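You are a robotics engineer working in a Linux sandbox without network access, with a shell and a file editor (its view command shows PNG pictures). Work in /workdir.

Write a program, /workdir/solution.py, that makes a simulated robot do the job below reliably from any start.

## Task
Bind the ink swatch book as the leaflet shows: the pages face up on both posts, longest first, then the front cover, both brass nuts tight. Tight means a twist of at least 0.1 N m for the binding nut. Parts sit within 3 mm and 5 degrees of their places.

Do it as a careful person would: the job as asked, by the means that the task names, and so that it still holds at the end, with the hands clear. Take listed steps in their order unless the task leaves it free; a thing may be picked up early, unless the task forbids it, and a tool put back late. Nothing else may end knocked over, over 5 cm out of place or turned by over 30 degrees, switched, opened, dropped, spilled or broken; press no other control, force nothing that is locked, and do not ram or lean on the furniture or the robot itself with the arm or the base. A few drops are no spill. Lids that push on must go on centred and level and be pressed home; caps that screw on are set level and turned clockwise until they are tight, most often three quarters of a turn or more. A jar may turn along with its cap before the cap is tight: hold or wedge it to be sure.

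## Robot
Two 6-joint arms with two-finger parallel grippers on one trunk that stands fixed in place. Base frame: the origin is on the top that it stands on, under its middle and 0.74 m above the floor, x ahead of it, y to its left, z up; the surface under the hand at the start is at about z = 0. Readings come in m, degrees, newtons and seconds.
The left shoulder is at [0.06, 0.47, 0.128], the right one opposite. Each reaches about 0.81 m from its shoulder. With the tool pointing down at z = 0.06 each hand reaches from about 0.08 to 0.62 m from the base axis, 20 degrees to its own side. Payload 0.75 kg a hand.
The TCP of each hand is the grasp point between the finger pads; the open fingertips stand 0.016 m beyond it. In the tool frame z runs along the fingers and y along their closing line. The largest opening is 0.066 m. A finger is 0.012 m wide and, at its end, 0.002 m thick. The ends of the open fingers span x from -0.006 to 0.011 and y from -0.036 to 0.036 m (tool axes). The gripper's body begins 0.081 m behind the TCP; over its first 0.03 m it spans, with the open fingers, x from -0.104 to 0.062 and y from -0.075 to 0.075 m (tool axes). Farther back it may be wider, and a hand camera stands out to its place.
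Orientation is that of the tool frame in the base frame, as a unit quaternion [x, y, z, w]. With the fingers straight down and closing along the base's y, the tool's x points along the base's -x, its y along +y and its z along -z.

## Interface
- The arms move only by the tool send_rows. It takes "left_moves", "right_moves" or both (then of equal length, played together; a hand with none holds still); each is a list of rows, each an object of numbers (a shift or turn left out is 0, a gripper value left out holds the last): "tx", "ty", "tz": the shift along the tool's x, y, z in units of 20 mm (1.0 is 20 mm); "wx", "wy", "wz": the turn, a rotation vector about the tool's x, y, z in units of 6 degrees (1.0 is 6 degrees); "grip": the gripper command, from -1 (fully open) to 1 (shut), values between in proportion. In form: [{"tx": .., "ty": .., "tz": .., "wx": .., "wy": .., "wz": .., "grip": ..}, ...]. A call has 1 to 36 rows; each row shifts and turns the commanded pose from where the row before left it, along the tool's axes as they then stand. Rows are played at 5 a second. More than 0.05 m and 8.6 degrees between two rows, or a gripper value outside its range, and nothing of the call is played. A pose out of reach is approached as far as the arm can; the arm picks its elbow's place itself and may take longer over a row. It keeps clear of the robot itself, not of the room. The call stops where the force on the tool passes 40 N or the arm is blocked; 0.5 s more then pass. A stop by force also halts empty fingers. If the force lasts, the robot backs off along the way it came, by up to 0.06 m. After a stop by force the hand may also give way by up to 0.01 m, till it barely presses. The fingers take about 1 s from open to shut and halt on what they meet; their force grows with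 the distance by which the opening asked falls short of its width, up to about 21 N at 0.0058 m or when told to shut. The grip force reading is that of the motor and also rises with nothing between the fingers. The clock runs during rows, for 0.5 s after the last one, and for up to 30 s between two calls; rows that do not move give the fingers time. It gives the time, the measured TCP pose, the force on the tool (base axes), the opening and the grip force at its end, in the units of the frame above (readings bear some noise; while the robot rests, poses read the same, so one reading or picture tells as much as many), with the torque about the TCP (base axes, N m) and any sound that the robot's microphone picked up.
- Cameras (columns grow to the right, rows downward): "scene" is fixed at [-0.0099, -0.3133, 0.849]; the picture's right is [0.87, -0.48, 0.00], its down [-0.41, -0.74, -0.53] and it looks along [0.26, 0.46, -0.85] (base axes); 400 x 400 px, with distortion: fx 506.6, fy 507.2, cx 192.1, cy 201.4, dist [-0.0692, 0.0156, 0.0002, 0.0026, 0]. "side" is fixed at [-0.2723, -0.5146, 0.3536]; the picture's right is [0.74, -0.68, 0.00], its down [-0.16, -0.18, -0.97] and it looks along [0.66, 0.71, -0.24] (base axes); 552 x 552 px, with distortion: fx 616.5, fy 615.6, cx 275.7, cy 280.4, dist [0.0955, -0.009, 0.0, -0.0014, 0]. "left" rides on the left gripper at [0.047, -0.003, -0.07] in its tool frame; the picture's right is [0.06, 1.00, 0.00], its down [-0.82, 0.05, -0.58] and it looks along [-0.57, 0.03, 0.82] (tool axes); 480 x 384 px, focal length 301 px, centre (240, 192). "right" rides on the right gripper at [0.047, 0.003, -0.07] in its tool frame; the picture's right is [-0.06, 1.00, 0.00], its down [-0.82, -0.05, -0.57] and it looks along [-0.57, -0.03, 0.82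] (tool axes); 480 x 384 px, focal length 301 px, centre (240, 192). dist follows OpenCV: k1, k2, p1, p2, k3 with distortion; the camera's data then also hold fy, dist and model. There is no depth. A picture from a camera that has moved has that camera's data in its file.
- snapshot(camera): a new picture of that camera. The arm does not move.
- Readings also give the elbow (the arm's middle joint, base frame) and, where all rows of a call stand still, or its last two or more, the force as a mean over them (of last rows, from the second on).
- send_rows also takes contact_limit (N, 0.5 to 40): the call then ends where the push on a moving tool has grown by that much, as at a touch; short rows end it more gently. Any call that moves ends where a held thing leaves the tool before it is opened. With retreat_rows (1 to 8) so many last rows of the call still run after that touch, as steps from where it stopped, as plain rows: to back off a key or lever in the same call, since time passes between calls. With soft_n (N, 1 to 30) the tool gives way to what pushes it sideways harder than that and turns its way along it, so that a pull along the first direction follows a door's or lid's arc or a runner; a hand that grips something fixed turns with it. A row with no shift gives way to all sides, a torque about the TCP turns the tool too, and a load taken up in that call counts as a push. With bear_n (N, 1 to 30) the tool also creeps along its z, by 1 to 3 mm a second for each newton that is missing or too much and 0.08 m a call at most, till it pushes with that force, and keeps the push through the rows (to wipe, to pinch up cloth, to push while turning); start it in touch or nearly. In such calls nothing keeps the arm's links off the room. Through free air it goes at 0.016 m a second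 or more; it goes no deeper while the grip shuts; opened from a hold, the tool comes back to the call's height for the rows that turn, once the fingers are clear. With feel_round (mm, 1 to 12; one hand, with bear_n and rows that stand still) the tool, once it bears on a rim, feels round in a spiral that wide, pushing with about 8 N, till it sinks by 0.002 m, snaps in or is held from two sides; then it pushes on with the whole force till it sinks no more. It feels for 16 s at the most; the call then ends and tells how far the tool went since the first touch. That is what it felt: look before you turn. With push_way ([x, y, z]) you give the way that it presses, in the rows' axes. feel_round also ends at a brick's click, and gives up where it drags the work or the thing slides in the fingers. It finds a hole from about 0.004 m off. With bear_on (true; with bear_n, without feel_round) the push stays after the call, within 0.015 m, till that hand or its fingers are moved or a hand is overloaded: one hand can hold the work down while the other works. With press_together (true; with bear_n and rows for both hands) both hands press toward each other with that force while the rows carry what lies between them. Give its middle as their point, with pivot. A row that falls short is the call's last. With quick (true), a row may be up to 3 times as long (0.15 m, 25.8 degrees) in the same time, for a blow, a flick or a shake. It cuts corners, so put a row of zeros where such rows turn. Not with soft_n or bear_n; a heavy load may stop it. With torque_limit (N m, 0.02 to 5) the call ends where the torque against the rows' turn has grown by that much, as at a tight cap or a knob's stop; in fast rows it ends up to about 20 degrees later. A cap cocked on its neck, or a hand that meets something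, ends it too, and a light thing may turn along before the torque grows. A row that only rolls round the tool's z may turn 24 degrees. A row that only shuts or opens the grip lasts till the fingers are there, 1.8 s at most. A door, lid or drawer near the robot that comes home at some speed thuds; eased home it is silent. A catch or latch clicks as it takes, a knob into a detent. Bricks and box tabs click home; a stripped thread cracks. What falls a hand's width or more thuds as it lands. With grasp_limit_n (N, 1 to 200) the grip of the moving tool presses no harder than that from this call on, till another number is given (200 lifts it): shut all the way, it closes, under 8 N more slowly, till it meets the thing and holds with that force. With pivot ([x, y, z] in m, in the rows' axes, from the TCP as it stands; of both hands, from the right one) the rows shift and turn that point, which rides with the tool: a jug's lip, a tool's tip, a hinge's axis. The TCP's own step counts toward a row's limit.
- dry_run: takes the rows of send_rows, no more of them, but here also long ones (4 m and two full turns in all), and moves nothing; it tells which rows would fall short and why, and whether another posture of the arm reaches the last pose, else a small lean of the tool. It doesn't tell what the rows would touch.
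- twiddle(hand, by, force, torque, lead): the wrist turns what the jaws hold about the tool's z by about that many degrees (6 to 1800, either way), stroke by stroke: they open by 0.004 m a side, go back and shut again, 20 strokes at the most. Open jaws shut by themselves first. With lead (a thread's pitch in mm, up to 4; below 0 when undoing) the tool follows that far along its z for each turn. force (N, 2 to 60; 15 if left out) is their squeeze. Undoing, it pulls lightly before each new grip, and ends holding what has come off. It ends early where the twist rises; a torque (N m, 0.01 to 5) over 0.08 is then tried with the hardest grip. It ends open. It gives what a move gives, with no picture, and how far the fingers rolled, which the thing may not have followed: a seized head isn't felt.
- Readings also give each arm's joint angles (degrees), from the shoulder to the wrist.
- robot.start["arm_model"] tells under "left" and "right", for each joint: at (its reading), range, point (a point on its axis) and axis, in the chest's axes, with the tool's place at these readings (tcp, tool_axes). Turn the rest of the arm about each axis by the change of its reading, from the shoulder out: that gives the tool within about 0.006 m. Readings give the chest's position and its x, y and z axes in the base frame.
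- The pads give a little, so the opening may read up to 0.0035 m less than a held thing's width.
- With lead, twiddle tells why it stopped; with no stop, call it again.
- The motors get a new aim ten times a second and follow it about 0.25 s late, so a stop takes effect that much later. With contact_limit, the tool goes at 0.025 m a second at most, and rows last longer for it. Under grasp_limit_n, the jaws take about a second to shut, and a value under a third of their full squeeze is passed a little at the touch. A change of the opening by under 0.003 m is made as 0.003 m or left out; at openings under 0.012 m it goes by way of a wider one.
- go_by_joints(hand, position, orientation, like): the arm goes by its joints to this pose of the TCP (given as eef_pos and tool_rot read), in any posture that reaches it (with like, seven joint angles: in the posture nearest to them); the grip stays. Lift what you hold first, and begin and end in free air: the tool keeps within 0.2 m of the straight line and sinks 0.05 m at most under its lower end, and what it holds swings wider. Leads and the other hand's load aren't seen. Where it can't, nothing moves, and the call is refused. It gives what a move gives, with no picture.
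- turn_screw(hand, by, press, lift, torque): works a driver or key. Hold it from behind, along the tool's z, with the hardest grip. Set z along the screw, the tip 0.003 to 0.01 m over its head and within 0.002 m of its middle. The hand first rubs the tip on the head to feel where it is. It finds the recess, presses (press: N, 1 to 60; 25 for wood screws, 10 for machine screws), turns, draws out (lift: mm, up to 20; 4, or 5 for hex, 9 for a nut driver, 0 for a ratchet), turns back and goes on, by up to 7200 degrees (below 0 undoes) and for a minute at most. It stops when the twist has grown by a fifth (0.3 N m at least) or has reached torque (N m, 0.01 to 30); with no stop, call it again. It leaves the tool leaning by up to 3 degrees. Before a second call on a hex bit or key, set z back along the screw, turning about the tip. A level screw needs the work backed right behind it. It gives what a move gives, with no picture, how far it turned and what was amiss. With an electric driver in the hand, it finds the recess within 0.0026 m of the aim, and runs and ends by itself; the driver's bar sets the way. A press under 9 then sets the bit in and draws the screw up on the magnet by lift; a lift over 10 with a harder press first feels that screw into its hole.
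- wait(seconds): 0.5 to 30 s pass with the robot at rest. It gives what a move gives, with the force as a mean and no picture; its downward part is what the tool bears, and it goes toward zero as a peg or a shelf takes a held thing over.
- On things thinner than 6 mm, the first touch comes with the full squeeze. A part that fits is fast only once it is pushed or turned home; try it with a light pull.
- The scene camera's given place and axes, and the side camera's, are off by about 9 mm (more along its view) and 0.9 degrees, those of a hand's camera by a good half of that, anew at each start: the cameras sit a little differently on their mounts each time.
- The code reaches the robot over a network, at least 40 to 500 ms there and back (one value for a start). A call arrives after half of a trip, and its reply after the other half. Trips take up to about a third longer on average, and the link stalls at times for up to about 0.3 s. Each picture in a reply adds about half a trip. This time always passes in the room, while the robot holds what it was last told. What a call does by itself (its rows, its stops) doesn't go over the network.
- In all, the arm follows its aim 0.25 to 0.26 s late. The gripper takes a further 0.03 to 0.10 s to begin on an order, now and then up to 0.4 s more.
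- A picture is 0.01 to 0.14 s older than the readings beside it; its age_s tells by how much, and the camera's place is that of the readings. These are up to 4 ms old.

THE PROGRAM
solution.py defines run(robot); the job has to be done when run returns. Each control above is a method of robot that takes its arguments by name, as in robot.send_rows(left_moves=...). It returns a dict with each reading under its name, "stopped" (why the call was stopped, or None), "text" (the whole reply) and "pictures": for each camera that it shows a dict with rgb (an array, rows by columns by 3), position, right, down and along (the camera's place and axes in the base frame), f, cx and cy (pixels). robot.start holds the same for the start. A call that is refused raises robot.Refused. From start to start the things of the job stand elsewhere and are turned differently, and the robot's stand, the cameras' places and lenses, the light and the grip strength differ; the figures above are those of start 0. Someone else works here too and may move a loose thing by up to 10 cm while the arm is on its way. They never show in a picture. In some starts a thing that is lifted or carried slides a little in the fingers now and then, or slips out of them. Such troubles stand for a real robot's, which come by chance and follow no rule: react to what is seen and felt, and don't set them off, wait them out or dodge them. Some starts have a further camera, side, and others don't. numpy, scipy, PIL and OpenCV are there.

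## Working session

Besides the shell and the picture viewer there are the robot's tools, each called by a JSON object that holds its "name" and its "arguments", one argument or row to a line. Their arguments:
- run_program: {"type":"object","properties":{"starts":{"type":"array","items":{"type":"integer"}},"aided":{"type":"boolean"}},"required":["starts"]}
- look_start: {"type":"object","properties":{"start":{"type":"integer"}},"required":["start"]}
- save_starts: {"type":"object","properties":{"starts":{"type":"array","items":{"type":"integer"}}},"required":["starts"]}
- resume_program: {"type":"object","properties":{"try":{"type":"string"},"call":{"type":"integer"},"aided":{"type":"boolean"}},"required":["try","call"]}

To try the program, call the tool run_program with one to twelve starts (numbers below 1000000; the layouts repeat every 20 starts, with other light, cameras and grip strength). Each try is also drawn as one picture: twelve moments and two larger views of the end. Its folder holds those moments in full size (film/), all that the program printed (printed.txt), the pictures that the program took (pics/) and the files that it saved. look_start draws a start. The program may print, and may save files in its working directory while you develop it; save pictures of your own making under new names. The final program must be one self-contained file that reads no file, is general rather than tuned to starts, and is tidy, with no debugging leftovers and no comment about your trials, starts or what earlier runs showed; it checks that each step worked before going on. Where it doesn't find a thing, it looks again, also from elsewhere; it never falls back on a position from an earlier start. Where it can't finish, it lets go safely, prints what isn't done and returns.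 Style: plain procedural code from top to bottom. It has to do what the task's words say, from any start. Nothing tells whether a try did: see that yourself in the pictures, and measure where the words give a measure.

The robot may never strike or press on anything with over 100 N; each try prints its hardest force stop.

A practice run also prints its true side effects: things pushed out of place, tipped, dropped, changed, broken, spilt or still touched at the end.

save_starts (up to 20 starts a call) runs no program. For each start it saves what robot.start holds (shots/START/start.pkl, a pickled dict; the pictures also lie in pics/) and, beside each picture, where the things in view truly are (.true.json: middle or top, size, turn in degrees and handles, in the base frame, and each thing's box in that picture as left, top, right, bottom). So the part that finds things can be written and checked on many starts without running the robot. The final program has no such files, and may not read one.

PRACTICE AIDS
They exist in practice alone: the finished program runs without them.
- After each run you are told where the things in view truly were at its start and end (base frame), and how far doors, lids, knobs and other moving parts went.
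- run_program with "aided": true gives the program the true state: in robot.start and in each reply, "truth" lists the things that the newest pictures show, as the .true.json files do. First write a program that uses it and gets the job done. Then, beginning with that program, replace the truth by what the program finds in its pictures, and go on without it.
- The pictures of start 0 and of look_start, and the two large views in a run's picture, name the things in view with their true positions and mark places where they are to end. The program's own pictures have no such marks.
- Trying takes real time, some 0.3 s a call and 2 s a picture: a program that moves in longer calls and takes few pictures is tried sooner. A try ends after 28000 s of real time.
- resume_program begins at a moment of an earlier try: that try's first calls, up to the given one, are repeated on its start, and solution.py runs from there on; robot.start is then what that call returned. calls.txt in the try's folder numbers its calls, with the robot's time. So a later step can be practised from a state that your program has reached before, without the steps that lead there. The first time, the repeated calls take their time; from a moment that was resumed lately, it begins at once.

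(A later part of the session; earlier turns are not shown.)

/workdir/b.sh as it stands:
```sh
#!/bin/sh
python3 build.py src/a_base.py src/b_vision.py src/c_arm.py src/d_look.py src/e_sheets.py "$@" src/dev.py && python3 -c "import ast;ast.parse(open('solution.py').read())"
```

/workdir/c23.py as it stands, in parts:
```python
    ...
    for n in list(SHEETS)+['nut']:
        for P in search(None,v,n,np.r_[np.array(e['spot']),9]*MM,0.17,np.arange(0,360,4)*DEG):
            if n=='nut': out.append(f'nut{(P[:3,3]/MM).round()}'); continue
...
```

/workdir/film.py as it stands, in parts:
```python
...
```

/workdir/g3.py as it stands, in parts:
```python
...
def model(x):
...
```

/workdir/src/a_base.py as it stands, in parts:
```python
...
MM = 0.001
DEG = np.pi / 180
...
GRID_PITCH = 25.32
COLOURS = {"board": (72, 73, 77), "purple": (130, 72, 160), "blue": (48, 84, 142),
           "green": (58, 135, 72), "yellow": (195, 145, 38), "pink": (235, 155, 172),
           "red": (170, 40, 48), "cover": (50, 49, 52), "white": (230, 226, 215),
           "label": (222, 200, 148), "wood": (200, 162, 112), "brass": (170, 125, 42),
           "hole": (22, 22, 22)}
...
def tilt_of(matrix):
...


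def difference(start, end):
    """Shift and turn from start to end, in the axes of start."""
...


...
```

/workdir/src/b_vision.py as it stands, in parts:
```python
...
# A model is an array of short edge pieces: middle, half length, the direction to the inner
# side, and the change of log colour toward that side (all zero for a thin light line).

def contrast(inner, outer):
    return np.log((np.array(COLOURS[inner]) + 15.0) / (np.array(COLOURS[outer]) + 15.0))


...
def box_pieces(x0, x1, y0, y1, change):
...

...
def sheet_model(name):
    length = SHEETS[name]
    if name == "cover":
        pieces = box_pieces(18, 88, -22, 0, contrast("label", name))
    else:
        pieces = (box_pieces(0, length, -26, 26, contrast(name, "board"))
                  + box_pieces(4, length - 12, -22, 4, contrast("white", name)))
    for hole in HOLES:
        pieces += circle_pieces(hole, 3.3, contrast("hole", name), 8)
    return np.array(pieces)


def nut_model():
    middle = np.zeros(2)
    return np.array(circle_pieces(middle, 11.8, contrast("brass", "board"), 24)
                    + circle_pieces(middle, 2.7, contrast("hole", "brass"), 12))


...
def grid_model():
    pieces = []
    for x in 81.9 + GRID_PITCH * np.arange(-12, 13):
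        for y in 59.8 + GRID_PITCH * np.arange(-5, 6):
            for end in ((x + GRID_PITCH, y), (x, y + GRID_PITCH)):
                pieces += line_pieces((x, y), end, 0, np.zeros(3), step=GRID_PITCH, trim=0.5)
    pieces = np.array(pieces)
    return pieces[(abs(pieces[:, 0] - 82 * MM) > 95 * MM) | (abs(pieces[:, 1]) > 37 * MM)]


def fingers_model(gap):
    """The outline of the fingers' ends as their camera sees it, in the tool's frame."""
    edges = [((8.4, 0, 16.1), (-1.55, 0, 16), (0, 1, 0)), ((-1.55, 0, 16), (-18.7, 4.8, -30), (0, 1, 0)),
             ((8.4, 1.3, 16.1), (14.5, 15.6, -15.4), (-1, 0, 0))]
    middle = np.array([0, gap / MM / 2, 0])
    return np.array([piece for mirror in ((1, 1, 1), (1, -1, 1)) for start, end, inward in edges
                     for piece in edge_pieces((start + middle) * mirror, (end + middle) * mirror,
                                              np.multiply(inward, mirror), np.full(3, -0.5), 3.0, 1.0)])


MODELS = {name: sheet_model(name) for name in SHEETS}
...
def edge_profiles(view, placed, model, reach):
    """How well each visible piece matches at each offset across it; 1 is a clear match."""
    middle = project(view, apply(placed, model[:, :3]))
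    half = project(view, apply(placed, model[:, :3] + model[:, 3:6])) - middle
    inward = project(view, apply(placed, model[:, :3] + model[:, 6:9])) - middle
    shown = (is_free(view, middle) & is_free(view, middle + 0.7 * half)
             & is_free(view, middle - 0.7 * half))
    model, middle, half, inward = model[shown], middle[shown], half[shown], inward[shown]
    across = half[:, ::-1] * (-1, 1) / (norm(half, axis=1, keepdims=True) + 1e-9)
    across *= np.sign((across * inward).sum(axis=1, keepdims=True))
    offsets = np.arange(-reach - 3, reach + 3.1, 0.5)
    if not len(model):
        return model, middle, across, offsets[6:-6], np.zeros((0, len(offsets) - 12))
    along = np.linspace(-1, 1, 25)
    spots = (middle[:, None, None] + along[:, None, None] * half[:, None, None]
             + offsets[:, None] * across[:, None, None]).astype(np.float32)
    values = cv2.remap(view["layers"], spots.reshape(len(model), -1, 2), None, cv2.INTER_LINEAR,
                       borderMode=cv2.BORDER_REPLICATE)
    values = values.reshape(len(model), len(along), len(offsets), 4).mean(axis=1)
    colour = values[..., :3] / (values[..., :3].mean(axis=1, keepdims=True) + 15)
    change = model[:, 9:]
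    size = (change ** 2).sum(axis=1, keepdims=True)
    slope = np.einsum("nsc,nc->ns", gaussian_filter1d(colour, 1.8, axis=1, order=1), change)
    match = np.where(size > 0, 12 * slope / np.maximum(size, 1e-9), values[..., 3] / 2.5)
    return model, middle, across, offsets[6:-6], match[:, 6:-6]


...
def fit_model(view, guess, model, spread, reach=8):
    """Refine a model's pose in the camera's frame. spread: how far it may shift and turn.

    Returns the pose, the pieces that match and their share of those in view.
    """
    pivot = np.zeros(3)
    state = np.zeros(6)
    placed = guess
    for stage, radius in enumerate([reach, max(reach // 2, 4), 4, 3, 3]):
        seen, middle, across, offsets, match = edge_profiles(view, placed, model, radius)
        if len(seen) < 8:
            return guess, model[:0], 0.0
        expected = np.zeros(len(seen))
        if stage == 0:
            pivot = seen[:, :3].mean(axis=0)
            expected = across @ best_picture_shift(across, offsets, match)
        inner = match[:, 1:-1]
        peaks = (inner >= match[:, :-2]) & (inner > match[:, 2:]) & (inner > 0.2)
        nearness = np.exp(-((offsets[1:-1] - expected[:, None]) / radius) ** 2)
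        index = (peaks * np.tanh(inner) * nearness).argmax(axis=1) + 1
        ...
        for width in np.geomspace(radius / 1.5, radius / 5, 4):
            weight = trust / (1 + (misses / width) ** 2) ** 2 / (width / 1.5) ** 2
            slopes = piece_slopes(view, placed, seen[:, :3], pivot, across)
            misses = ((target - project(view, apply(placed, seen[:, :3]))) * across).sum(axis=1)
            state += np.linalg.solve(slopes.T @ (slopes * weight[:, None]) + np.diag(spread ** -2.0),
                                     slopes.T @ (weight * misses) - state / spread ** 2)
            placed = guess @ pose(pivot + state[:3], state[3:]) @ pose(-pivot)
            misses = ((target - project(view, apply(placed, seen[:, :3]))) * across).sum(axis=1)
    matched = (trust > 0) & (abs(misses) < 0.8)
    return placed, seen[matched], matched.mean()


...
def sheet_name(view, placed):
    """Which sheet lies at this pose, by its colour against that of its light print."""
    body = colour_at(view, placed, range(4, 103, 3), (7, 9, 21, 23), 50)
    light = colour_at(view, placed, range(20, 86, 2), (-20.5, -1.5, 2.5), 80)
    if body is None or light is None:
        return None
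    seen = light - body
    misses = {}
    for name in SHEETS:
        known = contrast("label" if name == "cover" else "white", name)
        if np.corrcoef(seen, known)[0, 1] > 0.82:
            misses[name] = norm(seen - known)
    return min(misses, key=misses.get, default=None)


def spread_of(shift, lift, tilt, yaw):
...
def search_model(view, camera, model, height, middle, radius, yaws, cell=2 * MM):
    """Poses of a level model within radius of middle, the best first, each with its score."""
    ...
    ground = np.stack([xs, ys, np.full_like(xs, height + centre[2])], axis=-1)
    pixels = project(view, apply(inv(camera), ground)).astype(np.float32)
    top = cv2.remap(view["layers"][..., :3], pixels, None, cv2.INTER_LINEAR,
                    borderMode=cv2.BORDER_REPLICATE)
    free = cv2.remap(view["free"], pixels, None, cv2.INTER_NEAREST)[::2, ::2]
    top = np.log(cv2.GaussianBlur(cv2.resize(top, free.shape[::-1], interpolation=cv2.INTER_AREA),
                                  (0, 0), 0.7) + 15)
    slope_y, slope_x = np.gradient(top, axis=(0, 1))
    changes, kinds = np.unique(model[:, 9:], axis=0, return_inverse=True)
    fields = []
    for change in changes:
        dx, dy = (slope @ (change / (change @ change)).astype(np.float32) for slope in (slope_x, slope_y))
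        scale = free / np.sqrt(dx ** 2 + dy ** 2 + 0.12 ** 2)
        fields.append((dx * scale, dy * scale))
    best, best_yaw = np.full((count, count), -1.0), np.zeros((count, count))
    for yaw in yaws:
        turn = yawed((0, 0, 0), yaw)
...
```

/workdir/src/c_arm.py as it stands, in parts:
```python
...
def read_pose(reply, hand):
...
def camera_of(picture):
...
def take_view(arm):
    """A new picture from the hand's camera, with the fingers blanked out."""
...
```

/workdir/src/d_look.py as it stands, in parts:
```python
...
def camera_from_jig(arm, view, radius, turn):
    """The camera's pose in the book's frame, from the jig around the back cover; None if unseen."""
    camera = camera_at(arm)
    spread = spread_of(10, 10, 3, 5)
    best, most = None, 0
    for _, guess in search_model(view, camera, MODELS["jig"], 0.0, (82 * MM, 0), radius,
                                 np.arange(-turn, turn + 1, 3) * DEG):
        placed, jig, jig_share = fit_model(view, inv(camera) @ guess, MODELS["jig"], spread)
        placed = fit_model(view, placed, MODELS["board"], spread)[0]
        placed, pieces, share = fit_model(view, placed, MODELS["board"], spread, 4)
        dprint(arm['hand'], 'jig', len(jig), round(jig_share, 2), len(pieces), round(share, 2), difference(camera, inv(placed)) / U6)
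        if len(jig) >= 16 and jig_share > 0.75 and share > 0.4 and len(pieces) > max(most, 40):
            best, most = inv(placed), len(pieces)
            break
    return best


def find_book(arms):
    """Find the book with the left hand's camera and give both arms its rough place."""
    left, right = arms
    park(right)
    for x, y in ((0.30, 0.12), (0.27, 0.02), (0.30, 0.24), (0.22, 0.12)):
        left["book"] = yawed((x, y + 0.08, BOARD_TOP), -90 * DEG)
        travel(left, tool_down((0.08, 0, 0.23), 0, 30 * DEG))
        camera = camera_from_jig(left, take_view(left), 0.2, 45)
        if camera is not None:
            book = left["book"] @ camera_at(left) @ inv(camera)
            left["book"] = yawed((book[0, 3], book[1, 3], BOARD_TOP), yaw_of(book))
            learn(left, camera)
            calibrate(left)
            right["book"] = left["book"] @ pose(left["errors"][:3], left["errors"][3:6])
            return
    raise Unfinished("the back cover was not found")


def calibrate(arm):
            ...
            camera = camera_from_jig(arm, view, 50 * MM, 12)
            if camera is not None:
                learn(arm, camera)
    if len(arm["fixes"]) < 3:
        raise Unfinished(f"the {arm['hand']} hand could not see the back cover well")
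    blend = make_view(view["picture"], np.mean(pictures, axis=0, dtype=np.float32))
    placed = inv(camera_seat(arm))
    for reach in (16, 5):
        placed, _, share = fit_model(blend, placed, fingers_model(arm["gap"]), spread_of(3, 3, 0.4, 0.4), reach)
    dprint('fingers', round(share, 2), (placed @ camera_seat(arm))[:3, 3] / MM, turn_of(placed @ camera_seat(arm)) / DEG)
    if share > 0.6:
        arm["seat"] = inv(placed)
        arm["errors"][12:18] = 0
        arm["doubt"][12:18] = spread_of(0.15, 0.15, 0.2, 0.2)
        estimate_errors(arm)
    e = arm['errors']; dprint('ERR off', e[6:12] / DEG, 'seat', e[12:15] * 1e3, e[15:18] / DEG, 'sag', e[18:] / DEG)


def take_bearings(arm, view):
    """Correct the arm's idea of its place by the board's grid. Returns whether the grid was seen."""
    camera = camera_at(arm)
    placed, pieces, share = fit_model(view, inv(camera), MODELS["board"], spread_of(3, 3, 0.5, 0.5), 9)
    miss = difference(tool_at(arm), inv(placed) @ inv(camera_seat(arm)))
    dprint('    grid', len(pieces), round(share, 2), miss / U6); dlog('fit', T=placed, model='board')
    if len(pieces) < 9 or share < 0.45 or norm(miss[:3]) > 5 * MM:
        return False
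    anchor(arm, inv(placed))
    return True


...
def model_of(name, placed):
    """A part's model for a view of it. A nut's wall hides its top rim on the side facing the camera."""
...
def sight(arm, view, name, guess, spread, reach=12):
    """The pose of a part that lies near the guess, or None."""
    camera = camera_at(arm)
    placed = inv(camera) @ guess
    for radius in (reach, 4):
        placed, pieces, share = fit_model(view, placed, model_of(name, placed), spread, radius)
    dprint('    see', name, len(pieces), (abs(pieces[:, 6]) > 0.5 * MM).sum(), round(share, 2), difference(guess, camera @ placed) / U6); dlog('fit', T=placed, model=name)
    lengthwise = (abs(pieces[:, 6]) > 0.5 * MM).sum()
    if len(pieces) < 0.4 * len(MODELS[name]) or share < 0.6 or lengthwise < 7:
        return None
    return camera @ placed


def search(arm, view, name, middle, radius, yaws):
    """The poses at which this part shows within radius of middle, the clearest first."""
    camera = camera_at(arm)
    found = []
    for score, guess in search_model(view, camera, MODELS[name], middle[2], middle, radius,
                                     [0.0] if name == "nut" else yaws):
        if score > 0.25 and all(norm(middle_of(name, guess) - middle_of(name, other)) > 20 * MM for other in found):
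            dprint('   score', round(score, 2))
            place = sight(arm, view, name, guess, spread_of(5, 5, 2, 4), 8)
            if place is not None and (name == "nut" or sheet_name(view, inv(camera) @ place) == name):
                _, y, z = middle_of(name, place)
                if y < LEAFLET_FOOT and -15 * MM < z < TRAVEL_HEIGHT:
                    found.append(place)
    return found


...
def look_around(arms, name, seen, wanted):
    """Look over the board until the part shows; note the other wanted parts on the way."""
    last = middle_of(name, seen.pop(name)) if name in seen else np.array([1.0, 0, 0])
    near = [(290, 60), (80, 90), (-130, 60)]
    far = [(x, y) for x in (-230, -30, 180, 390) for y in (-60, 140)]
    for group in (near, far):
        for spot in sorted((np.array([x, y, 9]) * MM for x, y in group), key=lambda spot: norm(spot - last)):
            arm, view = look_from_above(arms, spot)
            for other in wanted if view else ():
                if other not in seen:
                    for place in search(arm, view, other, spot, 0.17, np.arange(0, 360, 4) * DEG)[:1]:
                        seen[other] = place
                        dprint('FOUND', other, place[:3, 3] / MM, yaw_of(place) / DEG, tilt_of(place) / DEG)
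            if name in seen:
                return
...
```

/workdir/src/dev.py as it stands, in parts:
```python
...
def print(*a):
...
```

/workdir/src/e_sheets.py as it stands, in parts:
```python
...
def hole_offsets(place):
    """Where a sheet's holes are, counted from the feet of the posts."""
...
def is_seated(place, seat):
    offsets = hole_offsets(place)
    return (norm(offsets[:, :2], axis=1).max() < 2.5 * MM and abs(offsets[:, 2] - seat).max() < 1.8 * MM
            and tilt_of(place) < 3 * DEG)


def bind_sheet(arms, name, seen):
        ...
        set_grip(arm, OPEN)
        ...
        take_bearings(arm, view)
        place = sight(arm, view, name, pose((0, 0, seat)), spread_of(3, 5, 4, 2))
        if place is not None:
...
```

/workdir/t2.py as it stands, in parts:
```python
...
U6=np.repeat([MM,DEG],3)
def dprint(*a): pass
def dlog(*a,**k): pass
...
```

View /workdir/v/a.png

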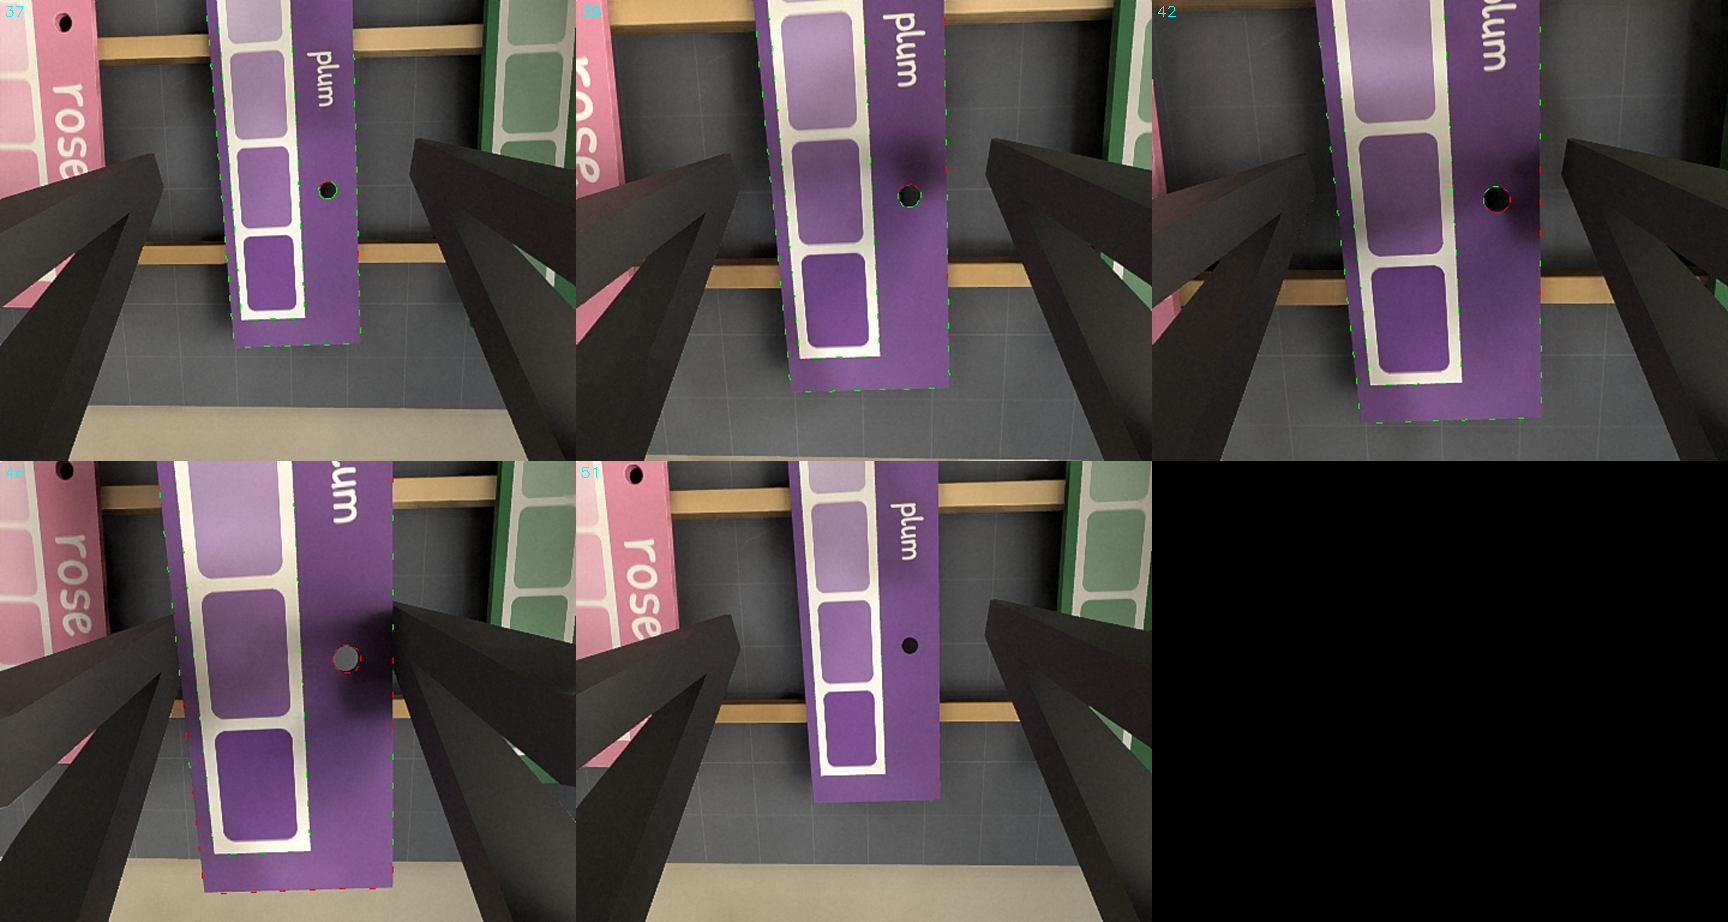

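```bash
cd /workdir && python3 - <<'EOF'
p='src/b_vision.py'; s=open(p).read()
s=s.replace('''# side, and the change of log colour toward that side (all zero for a thin light line).

def contrast(inner, outer):
    return np.log((np.array(COLOURS[inner]) + 15.0) / (np.array(COLOURS[outer]) + 15.0))
''','''# side, the usual change of log colour toward that side (all zero for a thin light line), and
# whether other things may show behind the edge.

def contrast(inner, outer, outline=False):
    return np.r_[np.log((np.array(COLOURS[inner]) + 15.0) / (np.array(COLOURS[outer]) + 15.0)), outline]
''')
s=s.replace('contrast(name, "board"))','contrast(name, "board", True))').replace('contrast("hole", name), 8)','contrast("hole", name, True), 8)')
s=s.replace('contrast("brass", "board"), 24)','contrast("brass", "board", True), 24)').replace('contrast("hole", "brass"), 12)','contrast("hole", "brass", True), 12)')
s=s.replace("0, np.zeros(3), step=GRID_PITCH","0, np.zeros(4), step=GRID_PITCH").replace("np.full(3, -0.5), 3.0","(-0.5, -0.5, -0.5, 0), 3.0")
s=s.replace('''    change = model[:, 9:]
    size = (change ** 2).sum(axis=1, keepdims=True)
    slope = np.einsum("nsc,nc->ns", gaussian_filter1d(colour, 1.8, axis=1, order=1), change)
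    match = np.where(size > 0, 12 * slope / np.maximum(size, 1e-9), values[..., 3] / 2.5)
''','''    slope = 12 * gaussian_filter1d(colour, 1.8, axis=1, order=1)
    change = model[:, 9:12]
    size = (change ** 2).sum(axis=1, keepdims=True)
    match = np.einsum("nsc,nc->ns", slope, change) / np.maximum(size, 1e-9)
    match = np.where(model[:, 12:] > 0, norm(slope, axis=2), np.where(size > 0, match, values[..., 3] / 2.5))
''')
s=s.replace('np.unique(model[:, 9:], axis=0','np.unique(model[:, 9:12], axis=0').replace('known = contrast("label" if name == "cover" else "white", name)','known = contrast("label" if name == "cover" else "white", name)[:3]')
open(p,'w').write(s)
EOF
cat >> t2.py <<'EOF'
def fits(run):
    L=pickle.load(open(f'runs/{run}/log.pkl','rb')); k=0; gap={'left':.066,'right':.066}; st=L[0]['r']; v=None
    seat={h:inv(read_pose(st,h))@camera_of(st['pictures'][h]) for h in gap} if 'pictures' in st and 'left' in st['pictures'] else None
    for e in L:
        if e['kind']=='call':
            k+=1
            if e['name']=='snapshot':
                h=e['args']['camera']; rr=e['r']
                class R:
                    def snapshot(s,camera): return rr
                v=take_view(dict(robot=R(),hand=h,gap=gap[h],errors=np.zeros(22),seat=seat[h])); done=set()
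            else:
                for hh in gap: gap[hh]=e['r'][hh+'_finger_gap']
        if e['kind']=='fit' and e['model'] not in done:
            done.add(e['model']); yield k,v,e['model'],e['T'],gap[h]
EOF
cat > c24.py <<'EOF'
exec(open('t2.py').read())
import collections
for run in ['014_start0','014_start4','014_start5']:
    R=collections.defaultdict(list)
    for k,v,n,T0,gap in fits(run):
        if n=='board' or norm(T0[:3,3])>0.25: continue
        T=T0
        for reach in (12,4): T,pc,sh=fit_model(v,T,MODELS[n],spread_of(3,3,3,3),reach)
        if len(pc): R[n,gap<0.06].append(np.r_[len(pc),(abs(pc[:,6])>.5*MM).sum(),sh,abs(hole_offsets(inv(T0)@T)).max(0)/MM])
    for key,a in R.items(): a=np.array(a); print(run,key,len(a),'min',a.min(0)[:3],'med',np.median(a,0),'max',a.max(0)[3:])
EOF
python3 c24.py; python3 c23.py | cut -c1-150
```

```text
014_start0 ('purple', False) 4 min [70.   16.    0.91] med [84.5  18.5   0.97  0.04  0.02  0.1 ] max [0.3  0.08 0.54]
014_start0 ('purple', True) 26 min [64.  16.   0.9] med [67.   18.    0.94  0.07  0.02  0.1 ] max [0.28 0.06 0.43]
014_start0 ('blue', False) 4 min [73.   17.    0.93] med [80.   18.5   0.96  0.02  0.01  0.13] max [0.05 0.05 0.27]
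014_start0 ('blue', True) 15 min [63.   15.    0.91] med [64.   17.    0.93  0.09  0.06  0.17] max [0.23 0.08 0.34]
014_start0 ('green', False) 19 min [60.   10.    0.91] med [66.   13.    0.93  0.06  0.01  0.18] max [0.37 0.05 0.37]
014_start0 ('green', True) 28 min [53.   11.    0.91] med [62.   18.    0.94  0.09  0.03  0.14] max [0.33 0.07 0.33]
014_start0 ('yellow', False) 4 min [69.   18.    0.93] med [76.   19.    0.94  0.01  0.    0.02] max [0.01 0.   0.04]
014_start0 ('yellow', True) 21 min [58.   16.    0.89] med [62.   19.    0.95  0.02  0.01  0.05] max [0.1  0.02 0.14]
014_start0 ('pink', False) 4 min [59.   19.    0.82] med [72.   20.    0.91  0.01  0.    0.03] max [0.02 0.01 0.06]
014_start0 ('pink', True) 13 min [51.   17.    0.81] med [56.   21.    0.89  0.04  0.01  0.15] max [0.11 0.04 0.3 ]
014_start0 ('red', False) 4 min [67.   21.    0.95] med [76.   21.5   0.98  0.09  0.1   0.56] max [0.17 0.17 1.4 ]
014_start0 ('red', True) 12 min [48.  13.   0.8] med [51.5  18.5   0.87  0.09  0.05  0.32] max [0.19 0.11 0.7 ]
014_start0 ('cover', False) 8 min [28.   11.    0.83] med [32.   12.5   0.92  0.01  0.01  0.19] max [0.03 0.03 0.37]
014_start0 ('cover', True) 16 min [22.    8.    0.88] med [23.5  10.    0.96  0.08  0.03  0.21] max [0.19 0.13 0.72]
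014_start4 ('purple', False) 18 min [62.   12.    0.94] med [68.   13.    0.97  0.04  0.01  0.08] max [0.09 0.04 0.38]
014_start4 ('purple', True) 6 min [49.   11.    0.91] med [52.   11.    0.91  0.08  0.01  0.15] max [0.15 0.04 0.27]
014_start5 ('purple', False) 18 min [57.   10.    0.91] med [63.   11.    0.93  0.03  0.    0.05] max [0.06 0.02 0.17]
014_start5 ('purple', True) 6 min [50.   11.    0.89] med [50.   11.    0.9   0.4   0.04  0.38] max [0.42 0.08 0.4 ]
t0 l (-130, 60) blue(-1) blue BAD[33. -3. -0.] 0(-0) yellow(1) red(-0) 2.0
t0 l (80, 110) cover(1) nut[132.  83.  -1.] nut[37. 83.  2.] 2.0
t0 l (290, 60) purple(1) green(2) pink(3) nut[124.  86.   4.] 1.8
t1 l (-130, 60) blue(-1) yellow(3) red(2) 1.7
t1 l (80, 110) cover(6) nut[141.  83.  -1.] nut[38. 84.  0.] 1.8
t1 l (290, 60) purple(2) green(2) pink(2) nut[131.  84.   0.] 1.8
t1 r (290, 60) purple(2) green(2) pink(2) 1.8
t1 r (80, 110) purple BAD[-46.  -2.  -2.] 0(-2) green BAD[-46.  -1.   1.] -0(1) cover(2) nut[135.  83.   1.] nut[34. 84.  2.] 1.8
t2 l (-130, 60) blue(0) yellow(1) red(0) 1.7
t2 l (80, 110) cover(1) nut[132.  83.   0.] nut[38. 84.  1.] 1.8
t2 l (290, 60) purple(1) green(1) pink(1) nut[123.  85.   2.] 1.8
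t2 r (290, 60) purple(3) green(3) pink(3) 1.8
t2 r (80, 110) cover(5) nut[33. 84.  0.] nut[127.  84.   3.] 1.8
t3 l (-130, 60) blue(1) yellow(5) red(4) 1.8
t3 l (80, 110) cover(7) nut[122.  83.   2.] nut[39. 84.  3.] 1.8
t3 l (290, 60) purple(2) green(2) pink(3) nut[111.  84.  -4.] 1.8
t4 l (-130, 60) blue(2) yellow(3) red(1) 1.7
t4 l (80, 110) cover(5) nut[132.  83.  -0.] nut[32. 70.  2.] 1.8
t4 l (290, 60) purple(3) green(3) pink(5) nut[123.  85.   0.] 1.7
t4 r (290, 60) purple(2) green(3) pink(4) 1.7
t4 r (80, 110) green BAD[-45.  -1.   2.] -0(2) cover(3) nut[128.  84.   6.] nut[26. 70. -3.] 1.8
t6 l (-130, 60) blue(-1) yellow BAD[-3. -2.  1.] 0(1) red(-1) 1.7
t6 l (80, 110) cover(1) cover BAD[ -2. -23.   1.] -180(1) nut[127. 104.   2.] nut[37. 83. -0.] 1.8
t6 l (290, 60) purple(1) green(1) pink(1) nut[119. 107.  -0.] 1.7
t6 r (290, 60) purple BAD[-0. -3.  1.] 0(1) green BAD[ 0. -4.  2.] -0(2) pink(2) 1.8
t6 r (80, 110) purple BAD[-45.  -2.  -1.] 0(-1) cover(3) nut[33. 83. -2.] nut[125. 104.   6.] 1.7
t7 l (-130, 60) blue(0) yellow(2) red(2) 1.7
t7 l (80, 110) cover(5) nut[108.  76.   2.] nut[38. 84.  0.] 1.8
t7 l (290, 60) purple(2) green(3) pink(3) 1.7
t7 r (290, 60) purple(1) green(2) pink(1) 1.8
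t7 r (80, 110) purple BAD[-45.  -2.  -1.] 0(-1) cover(2) nut[104.  76.   2.] nut[32. 84. -2.] 1.8
t9 l (-130, 60) blue(1) yellow(2) red(1) red BAD[-25.   1.   1.] 0(1) 1.8
t9 l (80, 110) cover(1) nut[143.  96.   2.] nut[38. 84.  2.] 1.8
t9 l (290, 60) purple(-0) green(0) pink(1) nut[135.  98.  -1.] 1.8
```

```bash
cd /workdir && sed -n '/=====/,$p' runs/014_start0/dev.txt | grep -v "score\|see \|grid" | awk '{print}' | cut -c1-110 | head -230 | awk '/holes/{n++; if(n%4!=0) next} {print}'
```

```text
[19] ===== purple left
[28]   grasp miss [-1.01  1.76  1.15]
[29]   grasp miss [-0.24 -0.55  0.21]
[30]   gap 0.0513
[42]   holes [-0.99 -0.53 39.31 -1.    0.18 39.26] [-0.6, -0.4, 1.6]
[52]   holes [-1.43 -0.25 39.42 -1.44 -0.11 38.52] [-0.4, 0.4, 0.4]
[62]   holes [ 0.87  0.06 39.69  0.87 -0.11 40.05] [0.4, -0.2, 1.8]
[64]   down 36.1 [ 0.99  0.43 36.89  0.98  0.02 37.32] [0.4, -0.1, 3.7]
[66]   down 32.1 [ 1.26  0.52 36.69  1.26  0.45 37.03] [-0.8, 2.0, 10.0]
[76]   holes [ 0.3   0.04 40.63  0.3   0.38 40.97] [0.0, -1.4, 2.6]
[78]   down 36.1 [ 0.27  0.89 35.64  0.27  0.65 35.64] [0.8, -1.2, 2.9]
[80]   down 32.1 [-0.82 -0.09 32.37 -0.82 -0.2  32.28] [0.5, -1.6, 2.6]
[82]   down 28.2 [-0.    0.27 27.77 -0.    0.16 27.7 ] [1.5, -0.7, 1.7]
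[84]   down 24.3 [ 0.12  0.22 24.76  0.12  0.12 24.79] [0.4, 0.1, 1.6]
[86]   down 20.4 [ 0.33 -0.21 20.43  0.33 -0.62 20.67] [0.9, -0.2, 1.8]
[88]   down 16.4 [-0.61 -0.69 15.46 -0.61 -0.59 15.03] [0.5, 0.7, 1.6]
[90]   down 12.5 [ 0.7   0.92 14.34  0.7   1.2  14.17] [0.5, -0.2, 2.5]
[93]   seated True [0.76 0.82 7.12 0.76 0.91 7.17] 0.006 0.3033063636612748
[97] FOUND cover [ 28.01 158.48  16.1 ] 0.34749690416993906 1.5517244448370597
[99] FOUND blue [-206.6   -35.54   12.48] -2.9472205952085218 1.0158147245845408
[99] FOUND yellow [-199.01  151.23   15.13] 3.643606767495175 1.5080408457984784
[99] FOUND red [-191.06   59.54   16.36] -1.0503164815714205 2.380692557901827
[99] ===== blue left
[108]   grasp miss [ 0.46 -0.48 -0.86]
[109]   gap 0.0513
[120]   holes [-0.69  0.35 39.55 -0.69  0.61 39.39] [-1.6, 1.3, 0.7]
[130]   holes [ 0.59 -0.3  39.93  0.59 -0.34 39.58] [0.4, -0.8, 2.4]
[132]   down 35.9 [-0.05 -0.58 36.23 -0.05 -0.49 36.48] [0.6, -0.5, 1.7]
[134]   down 31.8 [-0.04 -0.17 31.83 -0.04 -0.19 32.07] [-0.2, -0.4, 2.8]
[136]   down 27.8 [ 0.14  0.25 27.92  0.14 -0.09 27.85] [0.2, 0.0, 1.8]
[138]   down 23.7 [-0.22  0.79 23.69 -0.22  1.15 23.62] [-0.7, -0.9, 2.3]
[140]   down 19.6 [ 0.09  0.8  19.46  0.08  1.15 19.6 ] [-0.3, -1.0, 2.4]
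[142]   down 15.5 [-0.46  0.06 16.64 -0.46  0.21 16.84] [-1.4, 1.3, 4.9]
[145]   seated True [-0.36  0.26 10.01 -0.36  0.09 10.33] 0.009000000000000001 0.2320222359272579
[145] ===== green right
[148] right jig 53 0.85 138 0.86 [  7.04  -3.68 -10.89   2.02  -3.4   -0.58]
[150] right jig 25 0.96 98 0.88 [-3.34  2.38  0.12  1.38  0.04 -0.34]
[152] right jig 18 0.9 85 0.67 [-1.37 -0.68 -0.24 -0.04  0.32 -0.04]
[154] right jig 30 0.94 154 0.72 [ 0.8  -0.24 -0.2   0.26 -0.15 -0.07]
[156] right jig 29 0.94 79 0.93 [-0.27 -0.   -0.08  0.04 -0.05  0.08]
[158] right jig 28 0.9 109 0.65 [-0.2   0.89 -0.06  0.15  0.11 -0.12]
[160] right jig 28 0.9 80 0.92 [ 0.   -0.02  0.06 -0.04 -0.05 -0.15]
[160] fingers 1.0 [-0.39 -0.39  0.53] [-0.06  0.25  0.14]
[160] ERR off [-0.    0.   -0.39  4.79 -0.49 -1.29] seat [ 0.01 -0.02  0.02] [-0.25 -0.07 -0.01] sag [-0.25  0
[169]   grasp miss [ 0.33  0.64 -0.77]
[170]   gap 0.0513
[172]   PUT BACK
[179] FOUND green [224.89 157.76  13.62] 0.1262067687046435 0.9621484676735976
[179] ===== green right
[188]   grasp miss [-0.08  1.14  1.27]
[189]   grasp miss [ 0.63 -0.4  -1.31]
[190]   grasp miss [ 0.32 -0.39 -0.56]
[191]   gap 0.0513
[193]   PUT BACK
[200] FOUND green [224.29 158.61  13.91] 0.4074422603755809 0.9528116832827023
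[200] ===== green right
[209]   grasp miss [ 0.56  0.4  -0.05]
[210]   gap 0.0513
[212]   PUT BACK
[219] FOUND green [221.3  161.93  13.46] -0.16487903926330705 0.9995201168914429
[219] ===== green right
[228]   grasp miss [-0.61  0.18  0.22]
[229]   gap 0.0513
[238]   PUT BACK
[246] FOUND green [219.93 162.11  13.79] -0.5658680822214118 0.6697890035028886
[246] ===== green right
[255]   grasp miss [ 0.11 -0.56 -0.67]
[256]   gap 0.0513
[263]   PUT BACK
[271] FOUND green [217.08 161.05  14.98] -1.0636329527480526 0.49031872061508786
[271] ===== green left
[281]   grasp miss [-0.01 -0.1   0.86]
[282]   gap 0.0513
[288]   holes [-1.92  0.13 53.55 -1.92  0.72 53.53] [0.5, 0.0, 2.7]
[298]   holes [ 1.47  0.67 53.63  1.47  0.94 53.94] [1.6, 0.4, 2.5]
[308]   holes [ 1.25  1.63 55.7   1.25  2.   55.64] [1.3, -1.0, 1.7]
[316]   down 35.7 [ 0.7   0.48 36.24  0.7   0.3  36.37] [0.6, -0.4, 2.9]
[318]   down 31.4 [ 0.53 -0.24 32.15  0.53 -0.7  32.51] [0.3, -0.4, 3.1]
[320]   down 27.1 [-0.35  0.12 25.47 -0.35 -0.04 25.06] [0.8, 0.2, 0.8]
[322]   down 22.8 [ 0.74 -0.35 23.77  0.73 -0.65 24.14] [0.6, 0.3, 3.5]
[324]   down 18.5 [-0.28 -0.4  18.21 -0.28 -0.02 18.44] [1.8, -0.6, 1.8]
[327]   seated True [-0.37 -0.16 13.07 -0.37 -0.02 13.2 ] 0.012 0.12821999316896657
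[327] ===== yellow left
[336]   grasp miss [-0.21 -1.68 -0.98]
[337]   gap 0.0513
[342]   holes [ 1.45  1.99 56.52  1.45  2.21 56.44] [0.5, 0.4, 2.6]
[352]   holes [ 2.    0.61 56.12  2.    0.58 56.4 ] [-1.4, -1.2, 2.1]
[362]   holes [ 1.39  1.55 55.81  1.39  1.45 55.82] [1.2, -0.9, 2.3]
[372]   holes [-0.18 -0.32 54.85 -0.18 -0.14 54.38] [0.2, 1.0, 1.9]
[380]   down 36.3 [ 0.03  0.64 36.87  0.03  0.92 37.06] [-0.1, 0.0, 2.2]
[382]   down 32.6 [ 0.08  0.71 32.2   0.08  0.63 32.05] [1.6, -1.1, 2.9]
[384]   down 28.9 [ 0.49 -0.73 29.54  0.49 -0.56 29.28] [1.6, 0.1, 1.6]
[386]   down 25.2 [ 0.7  -0.22 26.79  0.67 -0.75 28.88] [-2.2, 1.3, 7.3]
[389]   seated True [ 0.76  0.82 15.7   0.75  0.78 16.2 ] 0.015 0.40108505506170433
[389] ===== pink left
[398]   grasp miss [ 0.8  -0.43  0.04]
[399]   gap 0.0513
[404]   holes [-0.08 -0.56 53.94 -0.1  -0.91 55.38] [0.8, -0.8, 2.6]
[414]   holes [ 1.82  0.79 55.16  1.82  0.9  55.24] [-0.2, -1.6, 3.1]
[422]   down 36.1 [-0.67 -0.64 35.16 -0.67 -0.65 34.79] [0.5, 1.3, 1.3]
[424]   down 32.2 [ 0.99 -0.24 32.72  0.99 -0.36 33.01] [0.8, -0.6, 2.5]
[426]   down 28.4 [ 0.93 -0.25 29.08  0.93 -0.84 28.95] [-0.2, -1.0, 2.2]
[428]   down 24.5 [ 0.17  0.56 24.91  0.17  0.83 24.91] [0.3, -0.7, 2.1]
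[431]   seated True [ 0.87  0.84 18.52  0.87  0.81 19.05] 0.018000000000000002 0.5108285379637675
[431] ===== red left
[440]   grasp miss [ 0.66  0.3  -0.23]
[441]   gap 0.0513
[446]   holes [ 2.18  0.28 55.45  2.17  0.86 55.75] [0.3, -0.8, 2.0]
[456]   holes [ 1.8   1.29 56.2   1.8   1.71 56.2 ] [0.4, -2.0, 2.7]
[464]   down 35.8 [ 0.4   0.29 36.14  0.39  0.68 36.52] [0.3, 0.0, 2.2]
[466]   down 31.7 [ 0.21 -0.01 32.02  0.21 -0.32 32.26] [1.7, -0.4, 1.0]
[468]   down 27.5 [ 0.33 -0.12 27.38  0.33 -0.6  27.13] [1.2, -1.2, 3.3]
[471]   seated True [ 0.25  0.99 21.08  0.25  0.89 21.46] 0.021 1.6472559049564939
[471] ===== cover left
[480]   grasp miss [ 0.03 -0.28 -0.75]
[481]   gap 0.0513
[486]   holes [-0.4  -1.19 53.9  -0.41 -0.69 53.57] [1.2, 0.7, 1.1]
[494]   down 36.8 [ 0.16 -0.74 37.03  0.16 -0.68 37.26] [0.3, -0.7, 1.9]
[496]   down 33.7 [-0.61 -0.62 33.84 -0.62 -0.74 32.65] [-1.2, 0.1, 1.5]
[498]   down 30.5 [ 0.27  0.58 32.08  0.27  0.81 31.95] [-0.6, -0.8, 5.0]
[501]   seated False [ 0.37  0.63 24.27  0.27  0.99 28.12] 0.024 3.465377268391286
[515] FOUND cover [-0.95 -0.49 27.25] 0.9499640157613939 0.5868617120330996
[515] ===== cover left
[523]   grasp miss [-0.06  2.18  0.29]
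[524]   grasp miss [-0.06 -0.32 -0.91]
[525]   gap 0.0516
[530]   holes [ 2.39  0.06 55.78  2.38 -0.   56.48] [-0.1, -1.0, 2.0]
[538]   down 36.8 [ 0.32  0.51 37.01  0.32  0.2  37.14] [-0.3, -1.3, 1.7]
[540]   down 33.7 [ 0.26  0.62 34.93  0.23  0.38 32.78] [-1.7, 0.6, 2.7]
[542]   down 30.5 [ 0.06 -0.13 32.02  0.03  0.45 29.94] [0.0, -1.1, 2.5]
[545]   seated True [-0.03 -0.17 24.42 -0.03  0.42 24.1 ] 0.024 1.502872539378326
[545] DONE
```

```bash
cd /workdir && python3 - <<'EOF'
p='src/b_vision.py'; s=open(p).read()
s=s.replace('''    if name == "cover":
        pieces = box_pieces(18, 88, -22, 0, contrast("label", name))
    else:
        pieces = (box_pieces(0, length, -26, 26, contrast(name, "board", True))
                  + box_pieces(4, length - 12, -22, 4, contrast("white", name)))
''','''    pieces = box_pieces(0, length, -26, 26, contrast(name, "board", True))
    if name == "cover":
        pieces += box_pieces(18, 88, -22, 0, contrast("label", name))
    else:
        pieces += box_pieces(4, length - 12, -22, 4, contrast("white", name))
''')
s=s.replace("Returns the pose, the pieces that match and their share of those in view.","Returns the pose, the pieces in view and which of them match.")
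s=s.replace("return guess, model[:0], 0.0","return guess, model, np.zeros(len(model), bool)")
s=s.replace('''    matched = (trust > 0) & (abs(misses) < 0.8)
    return placed, seen[matched], matched.mean()
''','''    return placed, seen, (trust > 0) & (abs(misses) < 0.8)
''')
open(p,'w').write(s)
p='src/d_look.py'; s=open(p).read()
a=s.index("    best, most = None, 0\n"); b=s.index("def find_book")
s=s[:a]+'''    for _, guess in search_model(view, camera, MODELS["jig"], 0.0, (82 * MM, 0), radius,
                                 np.arange(-turn, turn + 1, 3) * DEG):
        placed, _, jig = fit_model(view, inv(camera) @ guess, MODELS["jig"], spread)
        for reach in (8, 4):
            placed, _, board = fit_model(view, placed, MODELS["board"], spread, reach)
        dprint(arm['hand'], 'jig', jig.sum(), round(jig.mean(), 2), board.sum(), round(board.mean(), 2), difference(camera, inv(placed)) / U6)
        if jig.sum() >= 16 and jig.mean() > 0.7 and board.sum() > 40 and board.mean() > 0.4:
            return inv(placed)
    return None


'''+s[b:]
s=s.replace("placed, _, share = fit_model(blend","placed, _, matched = fit_model(blend").replace("dprint('fingers', round(share, 2)","dprint('fingers', round(matched.mean(), 2)").replace("    if share > 0.6:\n        arm[\"seat\"]","    if matched.mean() > 0.6:\n        arm[\"seat\"]")
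s=s.replace('placed, pieces, share = fit_model(view, inv(camera), MODELS["board"]','placed, _, matched = fit_model(view, inv(camera), MODELS["board"]')
s=s.replace("dprint('    grid', len(pieces), round(share, 2),","dprint('    grid', matched.sum(), round(matched.mean(), 2),").replace("if len(pieces) < 9 or share < 0.45 or","if matched.sum() < 9 or matched.mean() < 0.45 or")
a=s.index("        placed, pieces, share = fit_model(view, placed, model_of"); b=s.index("def search(")
s=s[:a]+'''        placed, pieces, matched = fit_model(view, placed, model_of(name, placed), spread, radius)
    crosswise = matched[abs(pieces[:, 6]) > 0.5 * MM]
    dprint('    see', name, matched.sum(), round(matched.mean(), 2), crosswise.sum(), len(crosswise), difference(guess, camera @ placed) / U6); dlog('fit', T=placed, model=name)
    if (matched.sum() < 0.35 * len(MODELS[name]) or matched.mean() < 0.55
            or crosswise.sum() < max(7, 0.5 * len(crosswise))):
        return None
    return camera @ placed


'''+s[b:]
s=s.replace("other, spot, 0.17,","other, spot, 0.14,")
open(p,'w').write(s)
p='src/e_sheets.py'; s=open(p).read()
s=s.replace('''abs(offsets[:, 2] - seat).max() < 1.8 * MM
            and tilt_of(place) < 3 * DEG)''','''abs(offsets[:, 2] - seat).max() < 4 * MM
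            and tilt_of(place) < 4 * DEG)''').replace("spread_of(3, 5, 4, 2))","spread_of(3, 4, 2, 2))")
open(p,'w').write(s)
EOF
cat > c24.py <<'EOF'
exec(open('t2.py').read())
import collections,sys
for run in sys.argv[1:]:
    R=collections.defaultdict(list)
    for k,v,n,T0,gap in fits(run):
        if n=='board' or norm(T0[:3,3])>0.25: continue
        T=T0
        for reach in (12,4): T,pc,m=fit_model(v,T,MODELS[n],spread_of(3,3,3,3),reach)
        c=m[abs(pc[:,6])>.5*MM]
        if m.sum(): R[n,gap<0.06].append(np.r_[m.sum()/len(MODELS[n]),m.mean(),c.sum(),c.mean(),abs(hole_offsets(inv(T0)@T)).max(0)/MM])
    for key,a in R.items(): a=np.array(a); print(run,key,len(a),'min',a.min(0)[:4],'med',np.median(a,0),'max',a.max(0)[4:])
EOF
python3 c24.py 014_start0 014_start4; sed -i 's/9\]\*MM,0.17/9]*MM,0.14/' c23.py; python3 c23.py | grep "80, 110\|BAD"| cut -c1-150; python3 film.py 014_start0 474 502 5 0.8
```

```text
014_start0 ('purple', False) 4 min [ 0.66  0.91 16.    0.76] med [ 0.8   0.97 18.5   0.88  0.04  0.02  0.1 ] max [0.3  0.08 0.54]
014_start0 ('purple', True) 26 min [ 0.6   0.9  16.    0.76] med [ 0.63  0.94 18.    0.86  0.07  0.02  0.1 ] max [0.28 0.06 0.43]
014_start0 ('blue', False) 4 min [ 0.72  0.93 17.    0.81] med [ 0.78  0.96 18.5   0.88  0.02  0.01  0.13] max [0.05 0.05 0.27]
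014_start0 ('blue', True) 15 min [ 0.62  0.91 15.    0.71] med [ 0.63  0.93 17.    0.81  0.09  0.06  0.17] max [0.23 0.08 0.34]
014_start0 ('green', False) 19 min [ 0.61  0.91 10.    0.67] med [ 0.67  0.93 13.    0.8   0.06  0.01  0.18] max [0.37 0.05 0.37]
014_start0 ('green', True) 28 min [ 0.54  0.91 11.    0.73] med [ 0.63  0.94 18.    0.87  0.09  0.03  0.14] max [0.33 0.07 0.33]
014_start0 ('yellow', False) 4 min [ 0.73  0.93 18.    0.83] med [ 0.81  0.94 19.    0.86  0.01  0.    0.02] max [0.01 0.   0.04]
014_start0 ('yellow', True) 21 min [ 0.62  0.89 16.    0.76] med [ 0.66  0.95 19.    0.9   0.02  0.01  0.05] max [0.1  0.02 0.14]
014_start0 ('pink', False) 4 min [ 0.66  0.82 19.    0.88] med [ 0.8   0.91 20.    0.9   0.01  0.    0.03] max [0.02 0.01 0.06]
014_start0 ('pink', True) 13 min [ 0.57  0.81 17.    0.81] med [ 0.62  0.89 21.    1.    0.04  0.01  0.15] max [0.11 0.04 0.3 ]
014_start0 ('red', False) 4 min [ 0.78  0.95 21.    0.88] med [ 0.88  0.98 21.5   0.96  0.09  0.1   0.56] max [0.17 0.17 1.4 ]
014_start0 ('red', True) 12 min [ 0.56  0.8  13.    0.65] med [ 0.6   0.87 18.5   0.95  0.09  0.05  0.32] max [0.19 0.11 0.7 ]
014_start0 ('cover', False) 8 min [ 0.59  0.71 16.    0.7 ] med [ 0.68  0.77 18.    0.85  0.13  0.1   0.57] max [0.35 0.16 1.  ]
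014_start0 ('cover', True) 16 min [ 0.53  0.83 14.    0.82] med [ 0.56  0.87 16.    1.    0.12  0.07  0.5 ] max [0.31 0.14 0.93]
014_start4 ('purple', False) 18 min [ 0.58  0.94 12.    0.8 ] med [ 0.64  0.97 13.    0.87  0.04  0.01  0.08] max [0.09 0.04 0.38]
014_start4 ('purple', True) 6 min [ 0.46  0.91 11.    0.73] med [ 0.49  0.91 11.    0.73  0.08  0.01  0.15] max [0.15 0.04 0.27]
t0 l (80, 110) cover(-1) nut[132.  83.  -1.] nut[37. 83.  2.] 1.5
t1 l (80, 110) cover(1) nut[141.  83.  -1.] nut[38. 84.  0.] 1.5
t1 r (80, 110) cover(1) nut[135.  83.   1.] nut[34. 84.  2.] 1.5
t2 l (80, 110) cover(0) nut[132.  83.   0.] nut[38. 84.  1.] 1.5
t2 r (80, 110) cover(3) nut[33. 84.  0.] nut[127.  84.   3.] 1.6
t3 l (80, 110) cover(2) nut[122.  83.   2.] nut[39. 84.  3.] 1.5
t4 l (80, 110) cover(2) nut[132.  83.  -0.] nut[32. 70.  2.] 1.5
t4 r (80, 110) cover(1) nut[128.  84.   6.] nut[26. 70. -3.] 1.5
t6 l (-130, 60) blue(-1) yellow BAD[-3. -2.  1.] 0(1) red(-1) nut[-109.  174.   10.] 1.5
t6 l (80, 110) cover(-0) nut[127. 104.   2.] nut[37. 83. -0.] 1.4
t6 r (290, 60) purple BAD[-0. -3.  1.] 0(1) green BAD[ 0. -4.  2.] -0(2) pink(2) 1.6
t6 r (80, 110) cover(2) nut[33. 83. -2.] nut[125. 104.   6.] 1.5
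t7 l (80, 110) cover(1) nut[108.  76.   2.] nut[38. 84.  0.] 1.5
t7 r (80, 110) cover(1) nut[104.  76.   2.] nut[32. 84. -2.] 1.5
t9 l (80, 110) cover(-1) nut[143.  96.   2.] nut[38. 84.  2.] 1.5
```

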